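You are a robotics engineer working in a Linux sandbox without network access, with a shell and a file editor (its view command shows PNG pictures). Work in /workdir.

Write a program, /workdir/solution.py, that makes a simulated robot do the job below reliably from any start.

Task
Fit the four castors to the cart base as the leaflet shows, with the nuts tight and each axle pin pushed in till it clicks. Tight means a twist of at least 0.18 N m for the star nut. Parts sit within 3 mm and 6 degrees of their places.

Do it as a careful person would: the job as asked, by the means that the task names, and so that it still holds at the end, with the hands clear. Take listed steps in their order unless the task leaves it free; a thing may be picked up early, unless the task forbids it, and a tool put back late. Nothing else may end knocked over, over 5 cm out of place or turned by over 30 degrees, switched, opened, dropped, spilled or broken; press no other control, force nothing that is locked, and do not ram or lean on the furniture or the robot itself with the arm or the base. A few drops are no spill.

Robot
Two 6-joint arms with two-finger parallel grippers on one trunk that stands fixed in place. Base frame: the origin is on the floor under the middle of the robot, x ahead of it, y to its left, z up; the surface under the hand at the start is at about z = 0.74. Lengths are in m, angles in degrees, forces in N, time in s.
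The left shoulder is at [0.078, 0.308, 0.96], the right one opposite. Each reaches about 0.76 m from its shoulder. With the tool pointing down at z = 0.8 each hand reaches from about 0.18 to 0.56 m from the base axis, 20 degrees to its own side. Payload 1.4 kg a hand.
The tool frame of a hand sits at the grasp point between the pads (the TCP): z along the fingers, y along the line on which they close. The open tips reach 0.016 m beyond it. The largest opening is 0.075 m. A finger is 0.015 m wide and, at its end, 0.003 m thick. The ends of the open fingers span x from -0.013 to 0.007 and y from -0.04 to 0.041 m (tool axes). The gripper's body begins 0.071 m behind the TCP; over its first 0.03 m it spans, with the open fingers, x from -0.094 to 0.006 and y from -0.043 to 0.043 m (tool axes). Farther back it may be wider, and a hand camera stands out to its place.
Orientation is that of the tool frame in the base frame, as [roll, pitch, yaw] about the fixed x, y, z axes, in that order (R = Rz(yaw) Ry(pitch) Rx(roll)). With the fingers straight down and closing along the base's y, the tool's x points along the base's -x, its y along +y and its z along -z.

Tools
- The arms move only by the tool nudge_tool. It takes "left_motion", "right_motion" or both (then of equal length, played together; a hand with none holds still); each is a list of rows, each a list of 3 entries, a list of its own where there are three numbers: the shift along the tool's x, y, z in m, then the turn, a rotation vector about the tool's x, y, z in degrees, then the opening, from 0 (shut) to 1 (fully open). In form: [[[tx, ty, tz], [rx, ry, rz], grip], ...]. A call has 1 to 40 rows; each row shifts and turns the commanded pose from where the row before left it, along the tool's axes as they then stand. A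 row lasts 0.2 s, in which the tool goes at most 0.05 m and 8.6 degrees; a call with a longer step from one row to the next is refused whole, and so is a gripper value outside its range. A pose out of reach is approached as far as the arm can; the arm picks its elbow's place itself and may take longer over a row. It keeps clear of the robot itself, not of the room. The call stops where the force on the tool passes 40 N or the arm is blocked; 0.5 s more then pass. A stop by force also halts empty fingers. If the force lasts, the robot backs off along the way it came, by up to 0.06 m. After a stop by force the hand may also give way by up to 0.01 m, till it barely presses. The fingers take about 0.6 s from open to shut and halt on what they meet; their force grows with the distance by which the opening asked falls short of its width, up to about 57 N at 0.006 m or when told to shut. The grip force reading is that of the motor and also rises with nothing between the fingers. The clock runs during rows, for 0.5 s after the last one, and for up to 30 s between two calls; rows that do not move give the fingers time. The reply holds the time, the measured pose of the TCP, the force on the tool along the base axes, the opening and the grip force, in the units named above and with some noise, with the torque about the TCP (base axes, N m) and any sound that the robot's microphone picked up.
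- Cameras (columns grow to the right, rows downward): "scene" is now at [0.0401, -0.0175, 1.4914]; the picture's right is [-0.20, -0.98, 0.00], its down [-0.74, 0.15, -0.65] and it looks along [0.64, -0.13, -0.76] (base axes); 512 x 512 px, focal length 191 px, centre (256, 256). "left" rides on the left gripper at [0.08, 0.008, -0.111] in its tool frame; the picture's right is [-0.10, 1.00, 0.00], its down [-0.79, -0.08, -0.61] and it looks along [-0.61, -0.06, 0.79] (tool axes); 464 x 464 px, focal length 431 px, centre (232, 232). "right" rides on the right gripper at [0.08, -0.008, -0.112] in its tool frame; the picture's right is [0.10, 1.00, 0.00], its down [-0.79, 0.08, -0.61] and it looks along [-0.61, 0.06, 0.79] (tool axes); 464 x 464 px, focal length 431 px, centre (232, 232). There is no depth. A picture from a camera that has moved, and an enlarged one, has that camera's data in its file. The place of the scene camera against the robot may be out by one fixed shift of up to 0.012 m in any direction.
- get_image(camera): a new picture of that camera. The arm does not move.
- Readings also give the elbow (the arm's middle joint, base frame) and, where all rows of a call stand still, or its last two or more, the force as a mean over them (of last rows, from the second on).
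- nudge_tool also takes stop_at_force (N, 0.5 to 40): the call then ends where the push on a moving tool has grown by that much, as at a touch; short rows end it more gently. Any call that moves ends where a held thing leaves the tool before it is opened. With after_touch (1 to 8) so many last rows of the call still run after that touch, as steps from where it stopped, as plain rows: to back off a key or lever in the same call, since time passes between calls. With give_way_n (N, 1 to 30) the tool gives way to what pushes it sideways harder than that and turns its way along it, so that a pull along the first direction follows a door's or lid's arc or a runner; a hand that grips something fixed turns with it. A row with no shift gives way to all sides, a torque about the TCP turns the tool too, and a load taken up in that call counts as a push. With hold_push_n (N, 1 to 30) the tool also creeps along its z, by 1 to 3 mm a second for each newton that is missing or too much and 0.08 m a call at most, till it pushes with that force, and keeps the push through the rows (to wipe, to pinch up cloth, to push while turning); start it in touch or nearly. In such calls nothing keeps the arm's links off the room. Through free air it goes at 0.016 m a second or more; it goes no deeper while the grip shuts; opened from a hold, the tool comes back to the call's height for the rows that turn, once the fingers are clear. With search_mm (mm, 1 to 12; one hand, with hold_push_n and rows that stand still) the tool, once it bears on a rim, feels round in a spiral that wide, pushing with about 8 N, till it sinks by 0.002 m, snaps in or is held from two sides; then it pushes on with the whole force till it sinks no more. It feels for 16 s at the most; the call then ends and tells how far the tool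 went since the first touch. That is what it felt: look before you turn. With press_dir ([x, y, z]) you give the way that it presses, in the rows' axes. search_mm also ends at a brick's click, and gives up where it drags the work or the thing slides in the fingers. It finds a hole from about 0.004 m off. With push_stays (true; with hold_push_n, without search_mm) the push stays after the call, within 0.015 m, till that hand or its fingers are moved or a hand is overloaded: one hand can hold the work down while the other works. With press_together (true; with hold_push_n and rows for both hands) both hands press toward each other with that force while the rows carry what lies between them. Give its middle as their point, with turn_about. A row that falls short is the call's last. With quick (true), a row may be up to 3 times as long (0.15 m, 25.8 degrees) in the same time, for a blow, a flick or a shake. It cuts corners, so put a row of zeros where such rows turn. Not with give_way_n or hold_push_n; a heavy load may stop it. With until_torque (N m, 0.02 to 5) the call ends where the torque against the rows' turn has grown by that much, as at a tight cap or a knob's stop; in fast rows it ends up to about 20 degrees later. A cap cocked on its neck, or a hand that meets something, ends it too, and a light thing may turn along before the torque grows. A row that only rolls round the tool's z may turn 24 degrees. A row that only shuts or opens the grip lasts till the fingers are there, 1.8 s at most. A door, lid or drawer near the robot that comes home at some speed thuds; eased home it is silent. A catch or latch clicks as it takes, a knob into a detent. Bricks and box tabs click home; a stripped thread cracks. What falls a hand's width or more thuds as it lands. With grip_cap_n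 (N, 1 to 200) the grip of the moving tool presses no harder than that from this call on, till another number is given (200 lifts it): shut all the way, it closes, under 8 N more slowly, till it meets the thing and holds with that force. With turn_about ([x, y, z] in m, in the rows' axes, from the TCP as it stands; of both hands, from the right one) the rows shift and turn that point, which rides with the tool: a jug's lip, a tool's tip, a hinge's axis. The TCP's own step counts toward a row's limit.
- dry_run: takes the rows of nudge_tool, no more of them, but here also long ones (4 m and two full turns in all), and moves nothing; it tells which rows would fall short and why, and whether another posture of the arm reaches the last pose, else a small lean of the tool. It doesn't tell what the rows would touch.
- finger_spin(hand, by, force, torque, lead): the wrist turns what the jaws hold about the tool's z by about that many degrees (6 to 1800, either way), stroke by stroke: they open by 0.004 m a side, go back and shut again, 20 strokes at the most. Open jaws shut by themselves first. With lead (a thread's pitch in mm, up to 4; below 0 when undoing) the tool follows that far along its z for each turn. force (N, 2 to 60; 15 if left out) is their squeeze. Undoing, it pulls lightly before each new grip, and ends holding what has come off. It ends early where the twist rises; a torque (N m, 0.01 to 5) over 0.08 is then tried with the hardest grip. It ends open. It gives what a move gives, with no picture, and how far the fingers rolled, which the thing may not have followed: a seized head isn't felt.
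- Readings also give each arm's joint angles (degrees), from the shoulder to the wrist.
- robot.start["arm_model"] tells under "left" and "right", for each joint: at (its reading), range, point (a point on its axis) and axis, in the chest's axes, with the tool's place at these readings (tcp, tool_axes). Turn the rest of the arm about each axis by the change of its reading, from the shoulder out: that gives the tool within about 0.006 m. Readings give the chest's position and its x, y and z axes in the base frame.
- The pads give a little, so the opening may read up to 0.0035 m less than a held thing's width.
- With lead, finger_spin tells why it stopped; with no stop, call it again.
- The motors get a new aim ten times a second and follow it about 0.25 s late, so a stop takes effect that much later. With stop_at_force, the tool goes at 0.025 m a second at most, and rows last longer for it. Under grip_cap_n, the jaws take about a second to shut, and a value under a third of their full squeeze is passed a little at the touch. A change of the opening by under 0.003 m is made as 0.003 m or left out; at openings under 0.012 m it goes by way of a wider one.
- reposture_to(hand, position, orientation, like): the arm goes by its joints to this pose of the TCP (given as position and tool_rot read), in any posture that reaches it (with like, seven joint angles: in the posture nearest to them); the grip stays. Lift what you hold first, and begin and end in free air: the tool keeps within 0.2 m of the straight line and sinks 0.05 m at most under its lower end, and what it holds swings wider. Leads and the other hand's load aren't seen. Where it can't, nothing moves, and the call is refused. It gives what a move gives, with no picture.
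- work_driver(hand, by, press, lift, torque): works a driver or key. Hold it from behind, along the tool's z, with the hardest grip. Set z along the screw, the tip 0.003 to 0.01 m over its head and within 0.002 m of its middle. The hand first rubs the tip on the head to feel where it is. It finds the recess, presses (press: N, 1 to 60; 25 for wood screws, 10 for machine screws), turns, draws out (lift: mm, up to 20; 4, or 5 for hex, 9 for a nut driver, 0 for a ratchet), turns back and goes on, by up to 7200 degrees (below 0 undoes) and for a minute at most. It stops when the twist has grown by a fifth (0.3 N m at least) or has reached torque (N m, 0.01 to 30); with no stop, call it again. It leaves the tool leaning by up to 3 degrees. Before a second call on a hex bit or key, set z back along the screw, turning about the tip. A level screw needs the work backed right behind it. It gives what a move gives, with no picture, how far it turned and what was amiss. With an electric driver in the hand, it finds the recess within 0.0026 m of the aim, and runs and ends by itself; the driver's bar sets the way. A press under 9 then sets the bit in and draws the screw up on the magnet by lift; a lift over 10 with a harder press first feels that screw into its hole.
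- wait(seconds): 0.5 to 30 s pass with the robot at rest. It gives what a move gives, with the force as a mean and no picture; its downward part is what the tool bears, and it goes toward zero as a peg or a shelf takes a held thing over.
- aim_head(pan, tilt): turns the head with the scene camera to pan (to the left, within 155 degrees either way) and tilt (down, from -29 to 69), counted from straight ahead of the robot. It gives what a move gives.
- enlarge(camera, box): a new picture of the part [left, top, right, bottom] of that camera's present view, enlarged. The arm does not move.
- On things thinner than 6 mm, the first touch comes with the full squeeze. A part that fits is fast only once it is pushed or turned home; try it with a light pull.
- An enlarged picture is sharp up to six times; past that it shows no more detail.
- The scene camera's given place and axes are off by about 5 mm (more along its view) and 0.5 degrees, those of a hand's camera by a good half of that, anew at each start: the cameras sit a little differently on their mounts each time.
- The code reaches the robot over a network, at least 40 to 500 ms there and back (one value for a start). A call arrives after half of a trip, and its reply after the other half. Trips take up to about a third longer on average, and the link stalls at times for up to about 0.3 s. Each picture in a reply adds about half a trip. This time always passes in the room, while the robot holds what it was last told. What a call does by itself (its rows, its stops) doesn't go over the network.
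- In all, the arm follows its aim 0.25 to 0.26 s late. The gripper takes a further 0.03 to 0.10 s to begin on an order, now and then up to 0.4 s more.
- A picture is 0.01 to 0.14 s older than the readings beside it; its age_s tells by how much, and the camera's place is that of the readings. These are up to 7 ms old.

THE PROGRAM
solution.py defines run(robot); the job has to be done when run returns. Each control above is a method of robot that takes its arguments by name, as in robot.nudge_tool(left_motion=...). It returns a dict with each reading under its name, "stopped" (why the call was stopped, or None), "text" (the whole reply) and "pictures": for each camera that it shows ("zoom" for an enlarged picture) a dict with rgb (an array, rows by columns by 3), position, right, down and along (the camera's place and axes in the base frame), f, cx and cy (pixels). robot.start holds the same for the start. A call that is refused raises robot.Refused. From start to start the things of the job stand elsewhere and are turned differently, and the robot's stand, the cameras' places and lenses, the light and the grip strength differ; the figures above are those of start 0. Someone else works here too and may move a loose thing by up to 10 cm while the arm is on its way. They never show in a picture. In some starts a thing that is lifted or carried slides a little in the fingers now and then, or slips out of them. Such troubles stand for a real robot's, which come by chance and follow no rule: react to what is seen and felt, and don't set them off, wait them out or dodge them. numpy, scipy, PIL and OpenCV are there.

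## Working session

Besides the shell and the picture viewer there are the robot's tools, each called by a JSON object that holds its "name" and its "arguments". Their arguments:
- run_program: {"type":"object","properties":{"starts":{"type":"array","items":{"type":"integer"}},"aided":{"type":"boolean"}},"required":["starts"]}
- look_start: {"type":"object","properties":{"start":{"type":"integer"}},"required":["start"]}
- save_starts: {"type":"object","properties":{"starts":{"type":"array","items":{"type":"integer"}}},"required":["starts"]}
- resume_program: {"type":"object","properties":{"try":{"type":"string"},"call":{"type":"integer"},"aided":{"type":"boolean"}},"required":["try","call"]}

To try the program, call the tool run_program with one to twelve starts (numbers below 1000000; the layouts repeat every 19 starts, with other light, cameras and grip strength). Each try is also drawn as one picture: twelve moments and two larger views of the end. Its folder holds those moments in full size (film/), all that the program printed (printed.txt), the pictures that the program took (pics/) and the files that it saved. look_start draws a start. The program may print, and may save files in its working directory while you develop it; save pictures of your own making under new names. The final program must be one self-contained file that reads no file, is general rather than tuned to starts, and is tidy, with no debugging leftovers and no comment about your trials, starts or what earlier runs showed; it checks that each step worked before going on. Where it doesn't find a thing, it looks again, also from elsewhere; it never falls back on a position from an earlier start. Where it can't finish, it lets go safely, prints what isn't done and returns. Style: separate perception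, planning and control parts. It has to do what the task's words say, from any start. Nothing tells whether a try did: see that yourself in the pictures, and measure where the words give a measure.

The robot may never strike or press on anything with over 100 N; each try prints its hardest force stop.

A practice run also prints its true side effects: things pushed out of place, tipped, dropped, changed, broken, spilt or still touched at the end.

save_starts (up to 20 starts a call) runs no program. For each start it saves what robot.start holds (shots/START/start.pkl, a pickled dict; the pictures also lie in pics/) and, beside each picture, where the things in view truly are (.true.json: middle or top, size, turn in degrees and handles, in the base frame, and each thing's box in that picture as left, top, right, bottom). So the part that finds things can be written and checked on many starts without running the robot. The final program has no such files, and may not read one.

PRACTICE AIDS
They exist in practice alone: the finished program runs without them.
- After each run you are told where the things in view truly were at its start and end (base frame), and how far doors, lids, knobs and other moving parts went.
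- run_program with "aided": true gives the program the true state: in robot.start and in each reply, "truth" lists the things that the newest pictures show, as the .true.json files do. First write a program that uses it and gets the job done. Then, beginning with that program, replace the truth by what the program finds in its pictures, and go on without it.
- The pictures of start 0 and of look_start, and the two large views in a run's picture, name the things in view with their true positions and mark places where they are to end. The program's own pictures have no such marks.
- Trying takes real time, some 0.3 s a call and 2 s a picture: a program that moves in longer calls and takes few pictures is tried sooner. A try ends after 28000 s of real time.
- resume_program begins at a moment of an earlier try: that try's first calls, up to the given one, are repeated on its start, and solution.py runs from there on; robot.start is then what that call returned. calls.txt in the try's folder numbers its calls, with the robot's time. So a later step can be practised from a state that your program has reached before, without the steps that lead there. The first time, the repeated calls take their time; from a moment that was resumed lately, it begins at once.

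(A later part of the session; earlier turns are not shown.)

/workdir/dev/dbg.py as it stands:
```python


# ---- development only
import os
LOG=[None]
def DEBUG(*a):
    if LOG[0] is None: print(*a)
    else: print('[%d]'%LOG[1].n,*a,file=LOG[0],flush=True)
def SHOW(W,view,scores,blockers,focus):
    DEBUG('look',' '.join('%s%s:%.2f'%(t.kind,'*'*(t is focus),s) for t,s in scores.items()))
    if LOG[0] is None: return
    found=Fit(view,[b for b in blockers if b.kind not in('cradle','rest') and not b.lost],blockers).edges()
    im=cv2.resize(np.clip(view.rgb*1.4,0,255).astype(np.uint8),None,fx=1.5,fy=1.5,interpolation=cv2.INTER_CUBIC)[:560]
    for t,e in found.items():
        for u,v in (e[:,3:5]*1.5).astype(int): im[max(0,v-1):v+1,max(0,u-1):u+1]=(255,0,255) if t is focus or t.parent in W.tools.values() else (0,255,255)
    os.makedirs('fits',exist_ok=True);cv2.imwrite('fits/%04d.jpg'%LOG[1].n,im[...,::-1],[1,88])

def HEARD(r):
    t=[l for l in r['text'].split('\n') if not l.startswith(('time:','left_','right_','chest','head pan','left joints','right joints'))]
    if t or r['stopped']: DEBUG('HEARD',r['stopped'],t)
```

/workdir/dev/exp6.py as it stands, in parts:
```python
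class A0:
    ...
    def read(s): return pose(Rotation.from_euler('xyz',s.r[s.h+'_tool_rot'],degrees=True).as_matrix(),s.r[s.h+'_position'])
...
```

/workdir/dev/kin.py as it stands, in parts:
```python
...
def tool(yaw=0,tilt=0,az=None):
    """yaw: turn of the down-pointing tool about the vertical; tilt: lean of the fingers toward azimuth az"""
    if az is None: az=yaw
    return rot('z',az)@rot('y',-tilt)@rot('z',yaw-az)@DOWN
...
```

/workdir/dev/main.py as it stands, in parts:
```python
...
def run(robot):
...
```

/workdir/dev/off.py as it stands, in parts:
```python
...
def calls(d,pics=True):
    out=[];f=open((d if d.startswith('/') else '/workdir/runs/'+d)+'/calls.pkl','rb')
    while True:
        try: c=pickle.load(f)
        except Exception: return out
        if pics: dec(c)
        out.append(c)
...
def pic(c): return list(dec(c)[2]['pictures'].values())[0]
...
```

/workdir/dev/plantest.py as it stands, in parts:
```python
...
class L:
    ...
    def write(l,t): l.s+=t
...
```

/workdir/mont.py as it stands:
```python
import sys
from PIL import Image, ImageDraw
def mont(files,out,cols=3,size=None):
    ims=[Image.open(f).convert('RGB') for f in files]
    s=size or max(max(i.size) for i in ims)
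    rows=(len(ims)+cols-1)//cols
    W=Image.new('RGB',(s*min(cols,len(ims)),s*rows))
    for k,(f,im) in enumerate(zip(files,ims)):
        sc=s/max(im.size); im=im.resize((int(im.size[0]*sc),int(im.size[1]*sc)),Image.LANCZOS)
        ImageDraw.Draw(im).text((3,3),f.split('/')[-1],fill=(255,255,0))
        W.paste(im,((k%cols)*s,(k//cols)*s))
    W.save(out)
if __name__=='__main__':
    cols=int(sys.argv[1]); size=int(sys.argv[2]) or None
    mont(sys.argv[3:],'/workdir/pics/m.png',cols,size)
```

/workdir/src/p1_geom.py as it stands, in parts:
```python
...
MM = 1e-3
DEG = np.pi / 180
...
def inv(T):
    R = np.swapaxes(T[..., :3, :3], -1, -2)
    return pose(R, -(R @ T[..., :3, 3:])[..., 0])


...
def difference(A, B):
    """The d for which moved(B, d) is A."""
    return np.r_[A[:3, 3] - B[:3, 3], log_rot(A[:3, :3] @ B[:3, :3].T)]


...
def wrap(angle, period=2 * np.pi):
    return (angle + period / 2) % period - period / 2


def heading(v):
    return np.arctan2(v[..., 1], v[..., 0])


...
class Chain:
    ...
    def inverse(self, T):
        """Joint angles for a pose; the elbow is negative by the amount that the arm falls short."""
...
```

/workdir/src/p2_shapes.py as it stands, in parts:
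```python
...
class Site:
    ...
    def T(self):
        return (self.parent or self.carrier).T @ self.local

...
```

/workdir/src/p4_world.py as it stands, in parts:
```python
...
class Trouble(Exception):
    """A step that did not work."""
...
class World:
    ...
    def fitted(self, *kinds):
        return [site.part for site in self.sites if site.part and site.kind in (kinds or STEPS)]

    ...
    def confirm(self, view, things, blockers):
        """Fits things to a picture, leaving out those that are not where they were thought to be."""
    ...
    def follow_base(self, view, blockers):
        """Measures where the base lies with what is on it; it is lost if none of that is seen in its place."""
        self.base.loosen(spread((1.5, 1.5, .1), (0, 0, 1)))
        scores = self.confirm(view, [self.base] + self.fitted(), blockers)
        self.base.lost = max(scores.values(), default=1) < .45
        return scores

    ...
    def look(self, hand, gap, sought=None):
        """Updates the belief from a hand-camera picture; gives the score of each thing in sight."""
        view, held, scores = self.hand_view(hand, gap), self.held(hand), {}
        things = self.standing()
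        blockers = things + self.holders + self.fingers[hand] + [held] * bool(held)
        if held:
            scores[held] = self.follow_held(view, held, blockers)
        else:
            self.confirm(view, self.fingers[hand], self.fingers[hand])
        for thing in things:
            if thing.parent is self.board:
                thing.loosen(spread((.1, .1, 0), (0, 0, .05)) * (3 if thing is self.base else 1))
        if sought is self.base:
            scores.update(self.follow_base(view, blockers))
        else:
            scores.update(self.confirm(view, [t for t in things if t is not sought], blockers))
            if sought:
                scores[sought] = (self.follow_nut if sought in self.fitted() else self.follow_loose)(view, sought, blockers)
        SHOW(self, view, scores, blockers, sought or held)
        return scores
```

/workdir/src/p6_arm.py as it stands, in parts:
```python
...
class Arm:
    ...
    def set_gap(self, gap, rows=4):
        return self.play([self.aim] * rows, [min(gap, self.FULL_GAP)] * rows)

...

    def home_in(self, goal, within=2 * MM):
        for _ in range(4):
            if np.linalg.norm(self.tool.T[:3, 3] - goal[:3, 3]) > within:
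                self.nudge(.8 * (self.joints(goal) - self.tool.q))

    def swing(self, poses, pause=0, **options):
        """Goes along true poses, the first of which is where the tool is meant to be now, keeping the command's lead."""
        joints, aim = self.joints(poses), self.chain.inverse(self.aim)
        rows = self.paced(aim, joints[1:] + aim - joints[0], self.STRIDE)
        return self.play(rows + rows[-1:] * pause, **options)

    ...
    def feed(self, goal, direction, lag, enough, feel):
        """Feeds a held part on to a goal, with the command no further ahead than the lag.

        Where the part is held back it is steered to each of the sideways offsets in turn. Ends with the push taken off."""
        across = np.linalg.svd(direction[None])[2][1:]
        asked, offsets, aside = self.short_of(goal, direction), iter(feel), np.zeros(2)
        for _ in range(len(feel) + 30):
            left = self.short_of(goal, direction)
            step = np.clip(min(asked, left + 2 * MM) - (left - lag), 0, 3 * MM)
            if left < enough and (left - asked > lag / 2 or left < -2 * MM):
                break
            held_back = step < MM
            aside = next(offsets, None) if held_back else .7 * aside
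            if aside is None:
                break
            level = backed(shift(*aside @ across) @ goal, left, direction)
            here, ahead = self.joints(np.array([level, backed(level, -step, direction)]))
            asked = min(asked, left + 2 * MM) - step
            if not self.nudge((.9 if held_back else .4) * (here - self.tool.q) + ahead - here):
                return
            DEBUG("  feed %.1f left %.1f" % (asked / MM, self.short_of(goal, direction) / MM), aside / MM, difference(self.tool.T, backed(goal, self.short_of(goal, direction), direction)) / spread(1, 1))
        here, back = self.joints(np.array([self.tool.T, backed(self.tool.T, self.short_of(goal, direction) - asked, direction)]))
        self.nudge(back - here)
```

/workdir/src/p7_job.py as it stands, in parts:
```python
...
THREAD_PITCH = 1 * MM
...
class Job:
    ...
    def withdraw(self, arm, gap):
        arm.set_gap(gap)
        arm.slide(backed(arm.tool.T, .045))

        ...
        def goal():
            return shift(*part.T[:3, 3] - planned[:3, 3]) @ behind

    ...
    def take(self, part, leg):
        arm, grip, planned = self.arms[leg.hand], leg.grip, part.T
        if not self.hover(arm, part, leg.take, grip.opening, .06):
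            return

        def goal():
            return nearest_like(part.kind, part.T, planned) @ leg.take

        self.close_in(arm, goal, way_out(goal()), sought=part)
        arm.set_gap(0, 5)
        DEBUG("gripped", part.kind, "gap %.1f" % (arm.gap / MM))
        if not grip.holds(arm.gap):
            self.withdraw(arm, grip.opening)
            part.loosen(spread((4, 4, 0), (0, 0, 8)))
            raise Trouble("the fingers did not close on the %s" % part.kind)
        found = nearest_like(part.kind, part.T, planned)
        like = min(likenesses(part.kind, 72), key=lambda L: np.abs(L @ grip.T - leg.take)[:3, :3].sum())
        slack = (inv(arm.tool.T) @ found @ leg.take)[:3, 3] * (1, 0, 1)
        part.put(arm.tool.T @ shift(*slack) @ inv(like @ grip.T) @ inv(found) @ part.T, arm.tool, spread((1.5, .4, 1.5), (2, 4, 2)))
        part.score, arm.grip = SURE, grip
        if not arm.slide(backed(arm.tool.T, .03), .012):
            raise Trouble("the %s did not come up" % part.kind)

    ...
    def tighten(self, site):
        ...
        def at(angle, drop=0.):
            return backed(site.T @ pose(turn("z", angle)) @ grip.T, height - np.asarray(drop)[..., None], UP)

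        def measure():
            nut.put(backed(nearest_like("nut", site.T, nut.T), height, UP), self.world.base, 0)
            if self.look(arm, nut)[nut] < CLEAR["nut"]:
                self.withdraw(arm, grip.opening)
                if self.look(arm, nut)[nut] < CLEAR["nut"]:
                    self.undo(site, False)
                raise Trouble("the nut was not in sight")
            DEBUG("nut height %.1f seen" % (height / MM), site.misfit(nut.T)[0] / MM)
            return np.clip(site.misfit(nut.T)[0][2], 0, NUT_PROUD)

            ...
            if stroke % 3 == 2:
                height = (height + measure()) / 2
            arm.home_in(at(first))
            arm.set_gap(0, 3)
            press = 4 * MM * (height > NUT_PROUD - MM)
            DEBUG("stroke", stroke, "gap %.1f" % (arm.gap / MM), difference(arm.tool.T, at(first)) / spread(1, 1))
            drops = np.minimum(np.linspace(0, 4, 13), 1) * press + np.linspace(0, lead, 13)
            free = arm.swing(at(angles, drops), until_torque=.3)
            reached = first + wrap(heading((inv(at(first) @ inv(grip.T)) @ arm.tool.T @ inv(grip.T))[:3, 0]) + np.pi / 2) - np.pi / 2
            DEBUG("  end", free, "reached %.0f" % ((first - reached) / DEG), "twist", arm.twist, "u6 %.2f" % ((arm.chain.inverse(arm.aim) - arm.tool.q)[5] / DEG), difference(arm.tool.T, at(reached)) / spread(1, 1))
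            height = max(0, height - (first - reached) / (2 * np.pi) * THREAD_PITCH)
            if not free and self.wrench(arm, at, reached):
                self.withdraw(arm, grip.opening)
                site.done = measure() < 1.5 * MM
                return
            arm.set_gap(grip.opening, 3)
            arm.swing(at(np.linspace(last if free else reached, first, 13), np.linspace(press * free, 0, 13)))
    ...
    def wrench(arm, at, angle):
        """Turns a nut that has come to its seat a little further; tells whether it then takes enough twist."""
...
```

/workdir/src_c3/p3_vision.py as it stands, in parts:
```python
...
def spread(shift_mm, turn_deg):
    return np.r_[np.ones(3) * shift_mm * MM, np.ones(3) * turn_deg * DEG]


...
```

```bash
cd /workdir && python3 - <<'E'
p='src/p4_world.py';s=open(p).read()
s=s.replace('''        if sought is self.base:
            scores.update(self.follow_base(view, blockers))
        else:
            scores.update(self.confirm(view, [t for t in things if t is not sought], blockers))
            if sought:
                scores[sought] = (self.follow_nut if sought in self.fitted() else self.follow_loose)(view, sought, blockers)
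''','''        apart = [self.base] + self.fitted() if sought is self.base else [sought]
        scores.update(self.confirm(view, [t for t in things if t not in apart], blockers))
        if sought is self.base:
            scores.update(self.follow_base(view, blockers))
        elif sought:
            scores[sought] = (self.follow_nut if sought in self.fitted() else self.follow_loose)(view, sought, blockers)
''')
open(p,'w').write(s)
p='src/p6_arm.py';s=open(p).read()
s=s.replace('''            if np.linalg.norm(self.tool.T[:3, 3] - goal[:3, 3]) > within:''','''            if np.linalg.norm(difference(self.tool.T, goal) / spread(2, 3)) > 1:''').replace("def home_in(self, goal, within=2 * MM):","def home_in(self, goal):")
s=s.replace('''            aside = next(offsets, None) if held_back else .7 * aside
''','''            aside, lag = (next(offsets, None), lag + .4 * MM) if held_back else (.7 * aside, lag)
''').replace("with the command no further ahead than the lag.","with the command about the lag ahead of it at the most.")
open(p,'w').write(s)
p='src/p7_job.py';s=open(p).read()
s=s.replace('''        def measure():''','''        def turned():
            return np.pi / 2 - wrap(heading((grip.T @ inv(at(first)) @ arm.tool.T @ inv(grip.T))[:3, 0]) + np.pi / 2)

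        def measure():''')
a=s.index("            reached = first + wrap(");b=s.index("        self.withdraw(arm, grip.opening)\n        raise Trouble(\"the nut does not get tight\")")
s=s[:a]+'''            DEBUG("  end", free, "turned %.0f" % (turned() / DEG), "twist", arm.twist, "u6 %.2f" % ((arm.chain.inverse(arm.aim) - arm.tool.q)[5] / DEG), difference(arm.tool.T, at(first - turned(), lead)) / spread(1, 1))
            height = max(0, height - turned() / (2 * np.pi) * THREAD_PITCH)
            if not free and self.wrench(arm, at, first - turned()):
                self.withdraw(arm, grip.opening)
                site.done = measure() < 1.5 * MM
                return
            arm.set_gap(grip.opening, 3)
            arm.swing(at(np.linspace(last if free else first - turned(), first, 13), np.linspace(press * free, 0, 13)))
'''+s[b:]
open(p,'w').write(s)
E
./build.sh
```

```text
(no output)
```

{"name": "run_program", "arguments": {"starts": [0,1,2,7,14,16]}}

```text
start 0: the program ran to its end; ended at 112 s after 52 calls; force stops 0; side effects: none; picture: runs/018_start0/film.png
truly, at the start (base frame, m): cart base middle [0.545, -0.08, 0.773], turned -90.0 degrees; bumper pad middle [0.37, 0.287, 0.753], turned 104.0 degrees; castor fork middle [0.392, 0.16, 0.771], turned -90.0 degrees; castor wheel middle [0.392, -0.301, 0.776], turned -90.0 degrees; bumper pad middle [0.474, 0.298, 0.753], turned -90.0 degrees; castor fork middle [0.474, 0.16, 0.771], turned -90.0 degrees; castor wheel middle [0.474, -0.301, 0.776], turned -90.0 degrees; bumper pad middle [0.556, 0.298, 0.753], turned -90.0 degrees; castor fork middle [0.556, 0.16, 0.771], turned -90.0 degrees; castor wheel middle [0.556, -0.301, 0.776], turned -90.0 degrees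; bumper pad middle [0.638, 0.298, 0.753], turned -90.0 degrees; castor fork middle [0.638, 0.16, 0.771], turned -90.0 degrees; castor wheel middle [0.638, -0.301, 0.776], turned -90.0 degrees; axle pin middle [0.397, -0.385, 0.763], turned -90.0 degrees; axle pin middle [0.479, -0.385, 0.763], turned -90.0 degrees; axle pin middle [0.561, -0.385, 0.763], turned -90.0 degrees
truly, at the end (base frame, m): cart base middle [0.545, -0.08, 0.773], turned -90.0 degrees; bumper pad middle [0.37, 0.287, 0.753], turned 104.0 degrees; castor fork middle [0.392, 0.16, 0.771], turned -90.0 degrees; castor wheel middle [0.392, -0.301, 0.776], turned -90.0 degrees; bumper pad middle [0.474, 0.298, 0.753], turned -90.0 degrees; castor fork middle [0.474, 0.16, 0.771], turned -90.0 degrees; castor wheel middle [0.474, -0.301, 0.776], turned -90.0 degrees; bumper pad middle [0.556, 0.298, 0.753], turned -90.0 degrees; castor fork middle [0.556, 0.16, 0.771], turned -90.0 degrees; castor wheel middle [0.556, -0.301, 0.776], turned -90.0 degrees; bumper pad middle [0.638, 0.298, 0.753], turned -90.0 degrees; castor fork middle [0.638, 0.16, 0.771], turned -90.0 degrees; castor wheel middle [0.638, -0.301, 0.776], turned -90.0 degrees; star nut middle [0.465, -0.471, 0.757], turned 172.0 degrees; axle pin middle [0.397, -0.385, 0.763], turned -90.0 degrees; star nut middle [0.539, -0.462, 0.757], turned 37.0 degrees
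job.persist(job.bring_base,tries=6)
                   ~~~~~~~~~~~^^^^^^^^^^^^^^^^^^^^^^^^
  File "solution.py", line 1978, in persist
    raise Trouble(reason)
<run_path>.Trouble: the base has moved

pad:---- fork:---- nut:---- wheel:---- pin:---- [] 52 calls 165 s

start 1: the program ran to its end; ended at 1961 s after 1071 calls; force stops 0; side effects: cb board is still touched; cb pin0 is still touched; picture: runs/018_start1/film.png
truly, at the start (base frame, m): cart base middle [0.554, -0.107, 0.773], turned -90.0 degrees; bumper pad middle [0.374, 0.283, 0.753], turned 80.0 degrees; castor fork middle [0.392, 0.16, 0.771], turned -90.0 degrees; castor wheel middle [0.392, -0.301, 0.776], turned -90.0 degrees; bumper pad middle [0.474, 0.298, 0.753], turned -90.0 degrees; castor fork middle [0.474, 0.16, 0.771], turned -90.0 degrees; castor wheel middle [0.474, -0.301, 0.776], turned -90.0 degrees; bumper pad middle [0.556, 0.298, 0.753], turned -90.0 degrees; castor fork middle [0.556, 0.16, 0.771], turned -90.0 degrees; castor wheel middle [0.556, -0.301, 0.776], turned -90.0 degrees; bumper pad middle [0.638, 0.298, 0.753], turned -90.0 degrees; castor fork middle [0.638, 0.16, 0.771], turned -90.0 degrees; castor wheel middle [0.638, -0.301, 0.776], turned -90.0 degrees; star nut middle [0.375, -0.432, 0.757], turned -42.0 degrees; axle pin middle [0.397, -0.385, 0.763], turned -90.0 degrees; star nut middle [0.518, -0.456, 0.757], turned -34.0 degrees
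truly, at the end (base frame, m): cart base middle [0.422, -0.107, 0.773], turned -89.0 degrees; bumper pad middle [0.5, -0.204, 0.779], turned 90.0 degrees; castor fork middle [0.502, -0.209, 0.805], turned 90.0 degrees; castor wheel middle [0.501, -0.234, 0.816], turned -90.0 degrees; bumper pad middle [0.498, -0.009, 0.779], turned -90.0 degrees; castor fork middle [0.499, -0.004, 0.805], turned -90.0 degrees; castor wheel middle [0.499, 0.021, 0.817], turned -90.0 degrees; bumper pad middle [0.344, -0.204, 0.779], turned -89.0 degrees; castor fork middle [0.346, -0.21, 0.805], turned 91.0 degrees; castor wheel middle [0.347, -0.235, 0.817], turned -89.0 degrees; bumper pad middle [0.343, -0.011, 0.779], turned -89.0 degrees; castor fork middle [0.343, -0.006, 0.805], turned -90.0 degrees; castor wheel middle [0.343, 0.019, 0.817], turned -90.0 degrees; star nut middle [0.374, -0.432, 0.757], turned -42.0 degrees; axle pin middle [0.395, -0.384, 0.763], turned -91.0 degrees; star nut middle [0.535, -0.46, 0.76], turned -34.0 degrees
y: job.persist(job.advance,site)
         ~~~~~~~~~~~^^^^^^^^^^^^^^^^^^
  File "solution.py", line 1978, in persist
    raise Trouble(reason)
<run_path>.Trouble: there is no place to put the pin down

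pad:++++ fork:++++ nut:+--- wheel:++++ pin:---- ['nut@759 a nut is no longer where it was', 'nut@810 a nut is no longer where it was', 'nut@861 a nut is no longer where it was', 'pin@1071 there is no place to put the pin down'] 1071 calls 2963 s

start 2: the program ran to its end; ended at 2576 s after 1496 calls; force stops 2, the hardest at 62 N; side effects: cb pin1 is still touched; picture: runs/018_start2/film.png
truly, at the start (base frame, m): cart base middle [0.554, 0.081, 0.773], turned 85.0 degrees; bumper pad middle [0.392, 0.448, 0.753], turned -90.0 degrees; castor fork middle [0.392, 0.31, 0.771], turned -90.0 degrees; castor wheel middle [0.392, -0.151, 0.776], turned -90.0 degrees; bumper pad middle [0.474, 0.448, 0.753], turned -90.0 degrees; castor fork middle [0.474, 0.31, 0.771], turned -90.0 degrees; castor wheel middle [0.474, -0.151, 0.776], turned -90.0 degrees; bumper pad middle [0.556, 0.448, 0.753], turned -90.0 degrees; castor fork middle [0.556, 0.31, 0.771], turned -90.0 degrees; castor wheel middle [0.556, -0.151, 0.776], turned -90.0 degrees; castor fork middle [0.638, 0.31, 0.771], turned -90.0 degrees; castor wheel middle [0.638, -0.151, 0.776], turned -90.0 degrees; star nut middle [0.434, -0.364, 0.757], turned 140.0 degrees; star nut middle [0.52, -0.401, 0.748], turned 77.0 degrees; axle pin middle [0.479, -0.235, 0.763], turned -90.0 degrees; star nut middle [0.365, -0.38, 0.749], turned 80.0 degrees
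truly, at the end (base frame, m): cart base middle [0.405, 0.092, 0.773], turned 90.0 degrees; bumper pad middle [0.483, -0.005, 0.779], turned 90.0 degrees; castor fork middle [0.483, -0.011, 0.805], turned 90.0 degrees; castor wheel middle [0.482, -0.036, 0.816], turned -90.0 degrees; bumper pad middle [0.484, 0.188, 0.779], turned -91.0 degrees; castor fork middle [0.483, 0.194, 0.805], turned -90.0 degrees; castor wheel middle [0.483, 0.22, 0.817], turned -90.0 degrees; bumper pad middle [0.328, -0.005, 0.779], turned -90.0 degrees; castor fork middle [0.328, -0.009, 0.805], turned 90.0 degrees; castor wheel middle [0.328, -0.034, 0.817], turned -90.0 degrees; bumper pad middle [0.329, 0.19, 0.779], turned 90.0 degrees; castor fork middle [0.329, 0.194, 0.805], turned -90.0 degrees; castor wheel middle [0.33, 0.219, 0.817], turned -90.0 degrees; star nut middle [0.484, 0.159, 0.795], turned 171.0 degrees; axle pin middle [0.416, 0.001, 0.782], turned -123.0 degrees; star nut middle [0.327, 0.026, 0.795], turned -99.0 degrees
y: job.persist(job.advance,site)
         ~~~~~~~~~~~^^^^^^^^^^^^^^^^^^
  File "solution.py", line 1978, in persist
    raise Trouble(reason)
<run_path>.Trouble: there is no place to put the pin down

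pad:++++ fork:++++ nut:+++- wheel:++++ pin:---- ['nut@1015 no nut can be got at', 'pin@1496 there is no place to put the pin down'] 1496 calls 4229 s

start 7: the program ran to its end; ended at 4061 s after 3071 calls; force stops 0; side effects: cb pin0 is still touched; picture: runs/018_start7/film.png
truly, at the start (base frame, m): cart base middle [0.55, 0.024, 0.773], turned -91.0 degrees; bumper pad middle [0.401, 0.404, 0.753], turned -91.0 degrees; castor fork middle [0.4, 0.266, 0.771], turned -91.0 degrees; castor wheel middle [0.394, -0.195, 0.776], turned -91.0 degrees; bumper pad middle [0.483, 0.403, 0.753], turned -91.0 degrees; castor fork middle [0.482, 0.265, 0.771], turned -91.0 degrees; castor wheel middle [0.476, -0.196, 0.776], turned -91.0 degrees; bumper pad middle [0.565, 0.402, 0.753], turned -91.0 degrees; castor fork middle [0.564, 0.264, 0.771], turned -91.0 degrees; castor wheel middle [0.558, -0.197, 0.776], turned -91.0 degrees; bumper pad middle [0.647, 0.401, 0.753], turned -91.0 degrees; castor fork middle [0.646, 0.263, 0.771], turned -91.0 degrees; castor wheel middle [0.64, -0.198, 0.776], turned -91.0 degrees; star nut middle [0.388, -0.459, 0.748], turned 170.0 degrees; axle pin middle [0.398, -0.279, 0.763], turned -91.0 degrees; star nut middle [0.338, -0.434, 0.748], turned -98.0 degrees
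truly, at the end (base frame, m): cart base middle [0.426, 0.036, 0.773], turned -90.0 degrees; bumper pad middle [0.505, -0.06, 0.779], turned 90.0 degrees; castor fork middle [0.505, -0.067, 0.805], turned 90.0 degrees; castor wheel middle [0.504, -0.091, 0.816], turned -90.0 degrees; bumper pad middle [0.348, 0.133, 0.779], turned 90.0 degrees; castor fork middle [0.504, 0.137, 0.797], turned -89.0 degrees; castor wheel middle [0.35, -0.092, 0.816], turned -90.0 degrees; bumper pad middle [0.348, -0.061, 0.779], turned 90.0 degrees; castor fork middle [0.349, -0.067, 0.805], turned 90.0 degrees; castor wheel middle [0.348, 0.163, 0.816], turned -91.0 degrees; bumper pad middle [0.648, 0.402, 0.753], turned -91.0 degrees; castor fork middle [0.347, 0.138, 0.805], turned -91.0 degrees; castor wheel middle [0.64, -0.197, 0.776], turned -91.0 degrees; star nut middle [0.348, -0.032, 0.795], turned 77.0 degrees; axle pin middle [0.382, 0.026, 0.8], turned 133.0 degrees; star nut middle [0.504, -0.031, 0.795], turned -59.0 degrees
2075, in run
    try: job.persist(job.advance,site)
         ~~~~~~~~~~~^^^^^^^^^^^^^^^^^^
  File "solution.py", line 1978, in persist
    raise Trouble(reason)
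<run_path>.Trouble: the base has moved

pad:++++ fork:+-++ nut:+-++ wheel:+-++ pin:---- ['fork@1567 the fork slipped out', 'pin@3071 the base has moved'] 3071 calls 7478 s

start 14: the program ran to its end; ended at 2088 s after 1278 calls; force stops 2, the hardest at 58 N; side effects: cb base is still touched; cb pin0 is still touched; picture: runs/018_start14/film.png
truly, at the start (base frame, m): cart base middle [0.545, -0.03, 0.773], turned -90.0 degrees; bumper pad middle [0.392, 0.348, 0.753], turned -90.0 degrees; castor fork middle [0.392, 0.21, 0.771], turned -90.0 degrees; castor wheel middle [0.392, -0.251, 0.776], turned -90.0 degrees; bumper pad middle [0.474, 0.348, 0.753], turned -90.0 degrees; castor fork middle [0.474, 0.21, 0.771], turned -90.0 degrees; castor wheel middle [0.474, -0.251, 0.776], turned -90.0 degrees; bumper pad middle [0.556, 0.348, 0.753], turned -90.0 degrees; castor fork middle [0.556, 0.21, 0.771], turned -90.0 degrees; castor wheel middle [0.556, -0.251, 0.776], turned -90.0 degrees; bumper pad middle [0.655, 0.318, 0.753], turned 21.0 degrees; castor fork middle [0.638, 0.21, 0.771], turned -90.0 degrees; castor wheel middle [0.638, -0.251, 0.776], turned -90.0 degrees; star nut middle [0.411, -0.504, 0.748], turned -16.0 degrees; axle pin middle [0.397, -0.335, 0.763], turned -90.0 degrees; star nut middle [0.537, -0.483, 0.751], turned -66.0 degrees
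truly, at the end (base frame, m): cart base middle [0.423, -0.011, 0.773], turned -91.0 degrees; bumper pad middle [0.499, -0.108, 0.779], turned 90.0 degrees; castor fork middle [0.501, -0.115, 0.805], turned 89.0 degrees; castor wheel middle [0.501, -0.14, 0.817], turned -91.0 degrees; bumper pad middle [0.501, 0.084, 0.779], turned 89.0 degrees; castor fork middle [0.501, 0.09, 0.805], turned -90.0 degrees; castor wheel middle [0.501, 0.116, 0.817], turned -90.0 degrees; bumper pad middle [0.343, -0.107, 0.779], turned 89.0 degrees; castor fork middle [0.343, -0.112, 0.805], turned 90.0 degrees; castor wheel middle [0.344, -0.137, 0.817], turned -90.0 degrees; bumper pad middle [0.345, 0.087, 0.779], turned -91.0 degrees; castor fork middle [0.346, 0.092, 0.805], turned -90.0 degrees; castor wheel middle [0.663, -0.251, 0.765], turned -84.0 degrees; star nut middle [0.5, -0.079, 0.795], turned 2.0 degrees; axle pin middle [0.557, -0.126, 0.849], turned 88.0 degrees; star nut middle [0.537, -0.483, 0.751], turned -66.0 degrees
y: job.persist(job.advance,site)
         ~~~~~~~~~~~^^^^^^^^^^^^^^^^^^
  File "solution.py", line 1978, in persist
    raise Trouble(reason)
<run_path>.Trouble: there is no place to put the pin down

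pad:++++ fork:++++ nut:+++- wheel:+++- pin:---- ['nut@980 no nut can be got at', 'wheel@1180 no wheel can be got at', 'pin@1278 there is no place to put the pin down'] 1278 calls 3456 s

start 16: the program ran to its end; ended at 1356 s after 909 calls; force stops 0; side effects: cb nut0 is still touched; picture: runs/018_start16/film.png
truly, at the start (base frame, m): cart base middle [0.545, 0.02, 0.773], turned -90.0 degrees; bumper pad middle [0.392, 0.398, 0.753], turned -90.0 degrees; castor fork middle [0.392, 0.26, 0.771], turned -90.0 degrees; castor wheel middle [0.392, -0.201, 0.776], turned -90.0 degrees; bumper pad middle [0.474, 0.398, 0.753], turned -90.0 degrees; castor fork middle [0.474, 0.26, 0.771], turned -90.0 degrees; castor wheel middle [0.474, -0.201, 0.776], turned -90.0 degrees; bumper pad middle [0.556, 0.398, 0.753], turned -90.0 degrees; castor fork middle [0.556, 0.26, 0.771], turned -90.0 degrees; castor wheel middle [0.556, -0.201, 0.776], turned -90.0 degrees; bumper pad middle [0.662, 0.411, 0.753], turned -46.0 degrees; castor fork middle [0.638, 0.26, 0.771], turned -90.0 degrees; castor wheel middle [0.638, -0.201, 0.776], turned -90.0 degrees; star nut middle [0.41, -0.323, 0.757], turned 147.0 degrees; axle pin middle [0.397, -0.285, 0.763], turned -90.0 degrees; star nut middle [0.347, -0.454, 0.748], turned -106.0 degrees
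truly, at the end (base frame, m): cart base middle [0.432, 0.014, 0.773], turned -89.0 degrees; bumper pad middle [0.512, -0.081, 0.779], turned 91.0 degrees; castor fork middle [0.512, -0.088, 0.805], turned 90.0 degrees; castor wheel middle [0.392, -0.2, 0.776], turned -90.0 degrees; bumper pad middle [0.503, 0.111, 0.787], turned 102.0 degrees; castor fork middle [0.475, 0.097, 0.806], turned -29.0 degrees; castor wheel middle [0.453, -0.201, 0.766], turned -94.0 degrees; bumper pad middle [0.355, -0.083, 0.779], turned 91.0 degrees; castor fork middle [0.356, -0.089, 0.805], turned 91.0 degrees; castor wheel middle [0.556, -0.2, 0.776], turned -90.0 degrees; bumper pad middle [0.353, 0.11, 0.779], turned 91.0 degrees; castor fork middle [0.353, 0.116, 0.805], turned -89.0 degrees; castor wheel middle [0.638, -0.2, 0.776], turned -90.0 degrees; star nut middle [0.511, 0.075, 0.848], turned -136.0 degrees; axle pin middle [0.397, -0.286, 0.763], turned -88.0 degrees; star nut middle [0.511, -0.052, 0.795], turned -105.0 degrees
2075, in run
    try: job.persist(job.advance,site)
         ~~~~~~~~~~~^^^^^^^^^^^^^^^^^^
  File "solution.py", line 1978, in persist
    raise Trouble(reason)
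<run_path>.Trouble: the base has moved

pad:++++ fork:++++ nut:+--- wheel:---- pin:---- ['nut@909 the base has moved'] 909 calls 2198 s
```

```bash
cd /workdir
for s in 0 1 2 7 14 16; do echo "== $s"; grep -E "TROUBLE|FAILED|HEARD" runs/018_start$s/log.txt | sed -E 's/; the commanded.*//' | cut -c1-90 | awk '{k=$0; sub(/^\[[0-9]+\] /,"",k); if(k!=p){if(n>1)printf " x%d",n; printf "\n%s",$0; n=0}; n++; p=k} END{print " x"n}' | head -24; done
```

```text
== 0

[12] TROUBLE the base has moved x6
== 1

[463] HEARD stopped in row 5 (left hand): the held thing left the tool
[463] TROUBLE the hand was stopped on its way
[464] TROUBLE the fork slipped out
[560] TROUBLE a nut is no longer where it was x2
[591] TROUBLE the fingers did not close on the nut
[593] TROUBLE a nut is no longer where it was
[700] HEARD stopped in row 24 (right hand): the torque grew by the amount asked
[713] TROUBLE a nut is no longer where it was x7
[759] FAILED a nut is no longer where it was
[766] TROUBLE a nut is no longer where it was x7
[810] FAILED a nut is no longer where it was
[817] TROUBLE a nut is no longer where it was x7
[861] FAILED a nut is no longer where it was
[1065] TROUBLE there is no place to put the pin down x7
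[1071] FAILED there is no place to put the pin down x1
== 2

[519] TROUBLE the fingers did not close on the fork x2
[723] HEARD stopped in row 4 (left hand): the force on the tool passed its limit at 40 N (
[725] HEARD None ['stops so far: 1, the hardest at 40 N'] x24
[750] HEARD stopped in row 10 (left hand): the torque grew by the amount asked
[751] HEARD None ['stops so far: 1, the hardest at 40 N'] x100
[867] HEARD stopped in row 3 (left hand): the torque grew by the amount asked
[868] HEARD None ['stops so far: 1, the hardest at 40 N'] x92
[976] HEARD stopped in row 25 (right hand): the torque grew by the amount asked
[977] HEARD None ['stops so far: 1, the hardest at 40 N'] x10
[991] TROUBLE no nut can be got at x7
[1015] FAILED no nut can be got at
[1020] HEARD None ['stops so far: 1, the hardest at 40 N'] x260
[1334] HEARD stopped in row 6 (right hand): the force on the tool passed its limit at 62 N
[1335] TROUBLE the base has moved
[1336] HEARD None ['stops so far: 2, the hardest at 62 N'] x2
[1343] TROUBLE there is no place to put the pin down
[1345] HEARD None ['stops so far: 2, the hardest at 62 N'] x132
[1492] TROUBLE there is no place to put the pin down x5
[1496] FAILED there is no place to put the pin down x1
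== 7

[181] TROUBLE a pad is no longer where it was
[195] TROUBLE no pad can be got at x2
[217] TROUBLE the fingers did not close on the pad
[375] TROUBLE the fork does not sit in its place
[431] HEARD stopped in row 1 (left hand): the arm was blocked
[431] TROUBLE the hand was stopped as it came near
[433] HEARD None ['stops so far: 1'] x720
[1279] HEARD stopped in row 15 (left hand): the held thing left the tool
[1279] TROUBLE the hand was stopped on its way
[1280] HEARD None ['stops so far: 1']
[1280] TROUBLE the fork slipped out
[1281] HEARD None ['stops so far: 1'] x240
[1567] FAILED the fork slipped out
[1568] HEARD None ['stops so far: 1'] x192
[1801] HEARD stopped in row 9 (right hand): the torque grew by the amount asked
[1802] HEARD None ['stops so far: 1'] x98
[1916] HEARD stopped in row 24 (right hand): the torque grew by the amount asked
[1917] HEARD None ['stops so far: 1'] x9
[1927] TROUBLE a nut is no longer where it was
[1928] HEARD None ['stops so far: 1'] x146
[2098] HEARD stopped in row 3 (left hand): the torque grew by the amount asked
[2099] HEARD None ['stops so far: 1'] x239
[2394] TROUBLE the base has moved
== 14

[12] TROUBLE the base has moved x4
[243] TROUBLE the fingers did not close on the pad
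[659] HEARD stopped in row 6 (right hand): the torque grew by the amount asked
[681] HEARD stopped in row 2 (right hand): the torque grew by the amount asked x2
[824] HEARD stopped in row 3 (left hand): the torque grew by the amount asked
[942] HEARD stopped in row 3 (right hand): the torque grew by the amount asked
[956] TROUBLE no nut can be got at x7
[980] FAILED no nut can be got at
[1154] HEARD stopped in row 3 (right hand): the held thing left the tool
[1154] TROUBLE the wheel did not come up
[1155] TROUBLE the wheel slipped out
[1164] TROUBLE no wheel can be got at x5
[1180] FAILED no wheel can be got at
[1270] HEARD stopped in row 7 (right hand): the force on the tool passed its limit at 58 N
[1272] HEARD stopped in row 3 (right hand): the force on the tool passed its limit at 40 N
[1272] TROUBLE the hand was stopped as it came near
[1273] TROUBLE there is no place to put the pin down x6
[1278] FAILED there is no place to put the pin down x1
== 16

[315] TROUBLE a pad is no longer where it was
[329] TROUBLE a pad is no longer in sight x2
[361] TROUBLE the fingers did not close on the pad
[367] TROUBLE no pad can be got at
[376] TROUBLE a pad is no longer in sight
[829] HEARD stopped in row 12 (right hand): the torque grew by the amount asked
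[855] TROUBLE the base has moved x7
[909] FAILED the base has moved x1
```

```bash
cd /workdir && sed -i "s/'left joints','right joints'))/'left joints','right joints','stops so far'))/" dev/dbg.py && grep -vE "glide|feed" runs/018_start0/log.txt | head -24 | cut -c1-260; grep -vE "glide|feed" runs/018_start14/log.txt | head -60 | grep look | cut -c1-200; python3 mont.py 2 500 runs/018_start0/fits/0012.jpg runs/018_start14/fits/0012.jpg
```

```text
[5] adopt board 1 0 [0.74 0.53]
[10] adopt base 1 0 [0.73 0.39 0.33 0.27 0.18]
[10] adopt pad 4 0 [0.85 0.83 0.83 0.82 0.59 0.39 0.36 0.25 0.21 0.19]
[10] adopt fork 4 0 [0.7  0.69 0.67 0.67 0.48 0.42 0.38 0.35 0.31 0.31]
[10] adopt wheel 4 0 [0.74 0.73 0.72 0.68 0.27 0.25 0.24 0.24 0.23 0.22]
[10] adopt pin 4 0 [0.79 0.79 0.75 0.75 0.58 0.78 0.39 0.36 0.36 0.33]
[10] adopt nut 4 0 [0.73 0.71 0.7  0.66 0.42 0.28 0.2  0.19 0.17 0.17]
[10] survey board:0.60 pad:0.85 pad:0.83 pad:0.83 pad:0.84 fork:0.70 fork:0.68 fork:0.68 fork:0.67 base:0.71 wheel:0.76 wheel:0.75 wheel:0.73 wheel:0.68 pin:0.79 pin:0.79 pin:0.79 pin:0.75 nut:0.69 nut:0.73 nut:0.72 nut:0.68 lost []
[10] base [ 0.55 -0.08] 50.0 goal [ 0.43 -0.1 ] 2.339490430193785
[12] look board:0.45 wheel:0.45 wheel:0.38 pin:0.09 nut:0.22 nut:0.33 base*:0.41
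[12] TROUBLE the base has moved
[18] adopt base 1 0 [0.75 0.37 0.35 0.33]
[18] adopt pin 1 0 [0.79 0.78 0.77 0.76 0.4  0.37 0.33]
[18] survey board:0.62 pad:0.85 pad:0.83 pad:0.83 pad:0.83 fork:0.69 fork:0.68 fork:0.70 fork:0.68 base:0.73 wheel:0.78 wheel:0.76 wheel:0.78 wheel:0.76 pin:0.79 pin:0.79 pin:0.79 pin:0.74 nut:0.69 nut:0.72 nut:0.70 nut:0.69 lost []
[18] base [ 0.56 -0.08] 50.0 goal [ 0.43 -0.1 ] 2.4056885429813524
[20] look board:0.34 wheel:0.48 wheel:0.35 pin:0.05 nut:0.07 nut:0.23 base*:0.42
[20] TROUBLE the base has moved
[26] adopt base 1 0 [0.75 0.37 0.37 0.33]
[26] survey board:0.62 pad:0.85 pad:0.83 pad:0.82 pad:0.84 fork:0.70 fork:0.68 fork:0.71 fork:0.68 base:0.73 wheel:0.78 wheel:0.75 wheel:0.77 wheel:0.77 pin:0.80 pin:0.80 pin:0.79 pin:0.75 nut:0.69 nut:0.72 nut:0.71 nut:0.70 lost []
[26] base [ 0.56 -0.08] 50.0 goal [ 0.43 -0.1 ] 2.3020552488718713
[28] look board:0.33 wheel:0.45 wheel:0.32 pin:0.04 nut:0.00 nut:0.10 nut:0.14 base*:0.38
[28] TROUBLE the base has moved
[34] adopt base 1 0 [0.75 0.37 0.36 0.33 0.23]
[34] survey board:0.62 pad:0.85 pad:0.83 pad:0.83 pad:0.84 fork:0.70 fork:0.68 fork:0.70 fork:0.68 base:0.73 wheel:0.78 wheel:0.76 wheel:0.78 wheel:0.77 pin:0.79 pin:0.79 pin:0.79 pin:0.74 nut:0.70 nut:0.74 nut:0.71 nut:0.70 lost []
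[12] look board:0.60 wheel:0.65 wheel:0.43 pin:0.58 pin:0.63 nut:0.42 base*:0.43
[20] look board:0.49 wheel:0.61 wheel:0.40 pin:0.56 pin:0.60 nut:0.37 nut:0.22 base*:0.44
[28] look board:0.49 wheel:0.73 wheel:0.38 pin:0.60 pin:0.60 nut:0.50 nut:0.48 nut:0.26 base*:0.44
[36] look board:0.53 wheel:0.63 wheel:0.40 pin:0.60 pin:0.55 nut:0.42 nut:0.34 base*:0.49
[38] look board:0.48 pad:0.41 pad:0.72 fork:0.70 fork:0.57 base*:0.44
[47] look board:0.54 wheel:0.65 wheel:0.43 pin:0.62 pin:0.56 nut:0.79 nut:0.49 nut:0.24 base*:0.47
[49] look board:0.52 pad:0.53 pad:0.68 fork:0.63 fork:0.62 base*:0.46
[54] look board:0.44 base*:0.52
[62] look board:0.40 fork:0.71 fork:0.60 base*:0.52
[81] look board:0.57 wheel:0.61 pin:0.74 base*:0.52
[82] look board:0.56 pad:0.79 base*:0.53
[85] look board:0.41 pad:0.79 pad*:0.76
[90] look pad:0.80 fork:0.49 pad*:0.77
[96] look pad*:0.72 pad:0.82 fork:0.43
[99] look pad:0.57 board:0.53 wheel:0.67 wheel:0.68 wheel:0.62 pin:0.63 pin:0.52 nut:0.57 nut:0.45 base*:0.65
[104] look pad*:0.63 board:0.63 base:0.63 wheel:0.72 wheel:0.65 wheel:0.65 pin:0.63 nut:0.47 nut:0.53
[108] look pad*:0.59 board:0.67 base:0.61 wheel:0.71 wheel:0.72 pin:0.63 nut:0.51 nut:0.53 nut:0.77 nut:0.44
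[134] look pad*:0.65 board:0.61 base:0.70 wheel:0.62 wheel:0.46 wheel:0.65 pin:0.64 pin:0.62 pin:0.58 nut:0.53 nut:0.48 nut:0.52 nut:0.31
[143] look pad*:0.70 board:0.65 base:0.70 wheel:0.63 wheel:0.43 pin:0.63 pin:0.72 pin:0.58 nut:0.51 nut:0.49 nut:0.30
[146] look board:0.70 base:0.78 pad:0.69 wheel:0.63 wheel:0.74 wheel:0.57 pin:0.60 pin:0.71 pin:0.60 pin:0.53 nut:0.55 nut:0.56 nut:0.32
```

View /workdir/pics/m.png

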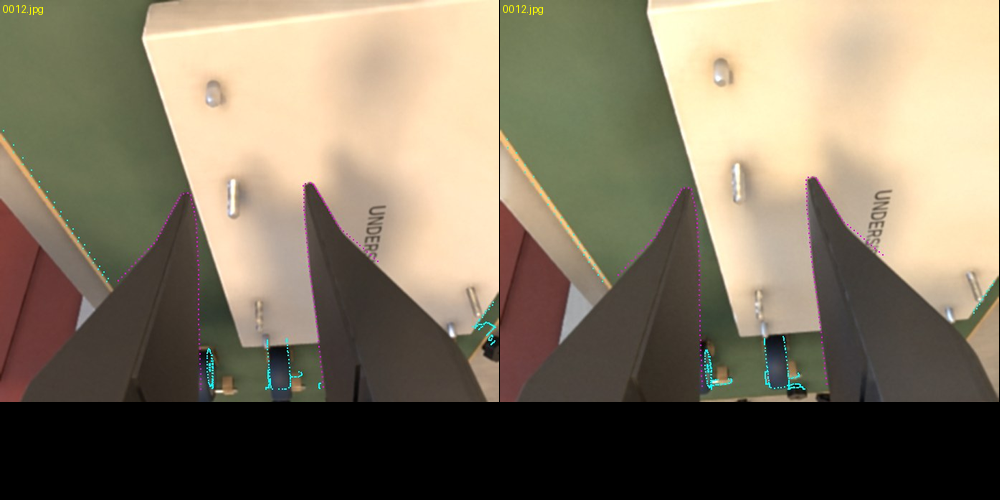

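```bash
cd /workdir && df -h . | tail -1; cat > dev/lg.sh <<'E'
#!/bin/bash
# lg.sh RUN FROM TO [all] : log lines, without glide/feed unless all
awk -v a=$2 -v b=$3 '{n=substr($1,2)+0} n>=a && n<=b' /workdir/runs/$1/log.txt | if [ -z "$4" ]; then grep -vE "glide|feed|stops so far"; else grep -v "stops so far"; fi | python3 -c "
import sys,re
for l in sys.stdin:
    l=l.rstrip()
    if ' look ' in l or ' survey ' in l:
        w=l.split();k=[x for x in w[2:] if '*' in x or x.startswith('base') or not ':' in x];o=[float(x.split(':')[1]) for x in w[2:] if ':' in x and x not in k]
        l=' '.join(w[:2]+k)+(' (%d others %.2f..%.2f)'%(len(o),min(o),max(o)) if o else '')
    l=re.sub(r' +',' ',l).replace('[ ','[').replace(' ]',']');l=re.sub(r'(\.\d\d)\d+',r'\1',l)
    print(l[:${W:-150}])
"
E
cat > dev/fv.sh <<'E'
#!/bin/bash
# fv.sh COLS SIZE RUN:N ... : montage of fit pictures
cd /workdir; python3 - "$@" <<'P'
import sys,cv2,numpy as np
c,s=int(sys.argv[1]),int(sys.argv[2]);ims=[];run=None
for a in sys.argv[3:]:
    if ':' in a: run,a=a.split(':')
    im=cv2.imread('runs/%s/fits/%04d.jpg'%(run,int(a)));im=cv2.resize(im,(s,s*560//696),interpolation=cv2.INTER_AREA);cv2.putText(im,run[4:]+' '+a,(3,14),0,.45,(0,255,255));ims.append(im)
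while len(ims)%c: ims.append(0*ims[0])
cv2.imwrite('pics/m.png',np.vstack([np.hstack(ims[i:i+c]) for i in range(0,len(ims),c)]))
P
E
chmod +x dev/*.sh; dev/lg.sh 018_start1 556 620; dev/lg.sh 018_start1 710 730;  dev/fv.sh 3 440 018_start1:560 568 589 593 713 721
```

```text
/dev/vda        252G  3.4G   78G   5% /
[558] survey base:0.64 lost [] (21 others 0.56..0.85)
[558] ===== nut (1, -1) [0.5 -0.18]
[558] route nut (1, -1) start 0.0 total 0.0 right grip 2 0 0 [0.5 -0.18]
[560] adopt nut 1 1 [0.31 0.34 0.27 0.26 0.23 0.16 0.]
[560] look nut*:0.00 (4 others 0.46..0.68)
[560] TROUBLE a nut is no longer where it was
[565] adopt nut 1 0 [0.78 0.66 0.84 0.34 0.19 0.13 0.08]
[565] survey base:0.66 lost [] (21 others 0.40..0.86)
[565] route nut (1, -1) start 0.8 total 2.0 left grip 7 50 0 [0.5 -0.18]
[567] adopt nut 1 0 [0.46 0.12 0.08 0.04 0. 0. 0.]
[567] look nut*:0.45 (1 others 0.32..0.32)
[567] hover change [19.43 62.7 5.96 -41.47 -93.16 107.37]
[567] route nut (1, -1) start 6.6 total 9.1 left grip 13 54 0 [0.5 -0.18]
[570] adopt nut 1 1 [0.14 0.12 0.09 0.]
[570] look nut*:0.00 (1 others 0.43..0.43)
[570] TROUBLE a nut is no longer where it was
[576] adopt nut 1 0 [0.79 0.65 0.83 0.34 0.18 0.13 0.13]
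[576] survey base:0.66 lost [] (21 others 0.39..0.86)
[576] route nut (1, -1) start 0.8 total 2.0 left grip 7 50 0 [0.5 -0.18]
[578] adopt nut 1 0 [0.42 0.14 0.1 0.08 0.03 0. 0.]
[578] look nut*:0.28 (1 others 0.39..0.39)
[578] hover change [16.39 46.38 2.21 -42.74 -83.81 111.03]
[578] route nut (1, -1) start 0.0 total 0.0 right grip 2 0 0 [0.5 -0.18]
[581] adopt nut 1 0 [0.48 0.31 0.27 0.18 0.16 0.09 0.]
[581] look nut*:0.48 (3 others 0.24..0.68)
[581] hover change [0.32 0.65 0.09 -0.01 0.08 0.]
[586] adopt nut 1 0 [0.47 0.46 0.46 0.36 0.25 0.1 0.]
[586] look nut*:0.45 (2 others 0.35..0.48)
[589] gripped nut gap 0.0
[591] TROUBLE the fingers did not close on the nut
[591] route nut (1, -1) start 0.9 total 1.4 right grip 4 25 0 [0.5 -0.18]
[593] adopt nut 1 1 [0.38 0.3 0.12 0.09 0. 0. 0.]
[593] look nut*:0.00 (2 others 0.17..0.62)
[593] TROUBLE a nut is no longer where it was
[598] adopt nut 4 0 [0.78 0.75 0.52 0.65 0.46 0.82 0.34 0.19 0.12 0.08]
[598] survey base:0.68 lost [] (21 others 0.47..0.86)
[598] route nut (1, -1) start 1.8 total 2.7 right grip 6 42 0 [0.5 -0.18]
[600] look nut*:0.75
[600] hover change [-1.3 0.04 0.17 -0.04 0.02 -0.]
[605] look nut*:0.55
[609] gripped nut gap 26.0
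[611] look nut*:0.56
[611] held nut 0.56 gap 26.0 vs grip [0.82 -0. 0.04 0.22 -0.39 -0.2]
[611] route nut (1, -1) start 0.0 total 0.0 right grip 0 42 0 [0.5 -0.18]
[614] look base*:0.36 (5 others 0.45..0.68)
[619] look nut*:0.63 base:0.50 (3 others 0.56..0.84)
[710] look base:0.77 nut*:0.62 (10 others 0.36..0.83)
[710] nut height 0.7 seen [-0.18 0.07 0.65]
[710] ===== nut (1, 1) [0.5 -0.05]
[710] route nut (1, 1) start 0.8 total 1.7 left grip 6 42 0 [0.5 -0.05]
[713] adopt nut 1 1 [0.32 0.12 0.1 0.05 0.03 0. 0.]
[713] look nut*:0.00 (1 others 0.35..0.35)
[713] TROUBLE a nut is no longer where it was
[718] adopt nut 1 0 [0.78 0.7 0.86 0.19 0.19 0.13 0.13]
[718] survey base:0.72 lost [] (21 others 0.46..0.86)
[718] route nut (1, 1) start 0.8 total 1.7 left grip 6 42 0 [0.5 -0.05]
[720] adopt nut 1 0 [0.41 0.4 0.07 0.06 0. 0. 0.]
[720] look nut*:0.09 (1 others 0.30..0.30)
[720] hover change [21.91 37.43 -4.87 -0.64 -69.92 0.]
[720] route nut (1, 1) start 0.0 total 1.5 left grip 4 25 0 [0.5 -0.05]
[722] adopt nut 1 1 [0.34 0.11 0.09 0.03 0.]
[722] look nut*:0.00 (1 others 0.51..0.51)
[722] TROUBLE a nut is no longer where it was
[727] adopt nut 1 0 [0.84 0.77 0.69 0.19 0.19 0.13 0.13]
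[727] survey base:0.72 lost [] (21 others 0.47..0.86)
[727] route nut (1, 1) start 0.8 total 1.7 left grip 6 42 0 [0.5 -0.05]
[729] adopt nut 1 1 [0.38 0.25 0.01 0.01 0.]
[729] look nut*:0.00 (1 others 0.41..0.41)
[729] TROUBLE a nut is no longer where it was[ WARN:0@0.028] global loadsave.cpp:275 findDecoder imread_('runs/018_start1/fits/0568.jpg'): can't open/read file: check file path/integrity
Traceback (most recent call last):
  File "<stdin>", line 5, in <module>
cv2.error: OpenCV(4.12.0) /io/opencv/modules/imgproc/src/resize.cpp:4208: error: (-215:Assertion failed) !ssize.empty() in function 'resize'
```

```bash
cd /workdir && dev/fv.sh 3 420 018_start1:560 567 581 586 713 600; python3 - <<'E'
exec(open('/workdir/dev/off.py').read())
C=calls('018_start1',False)
a=cv2.imread('pics/m.png')[...,::-1]
ims=[cv2.resize(pic(C[i])['rgb'],(420,420)) for i in (9,558,565)]
Image.fromarray(np.vstack([a,np.hstack(ims)])).save('pics/m.png')
E
```

```text
(no output)
```

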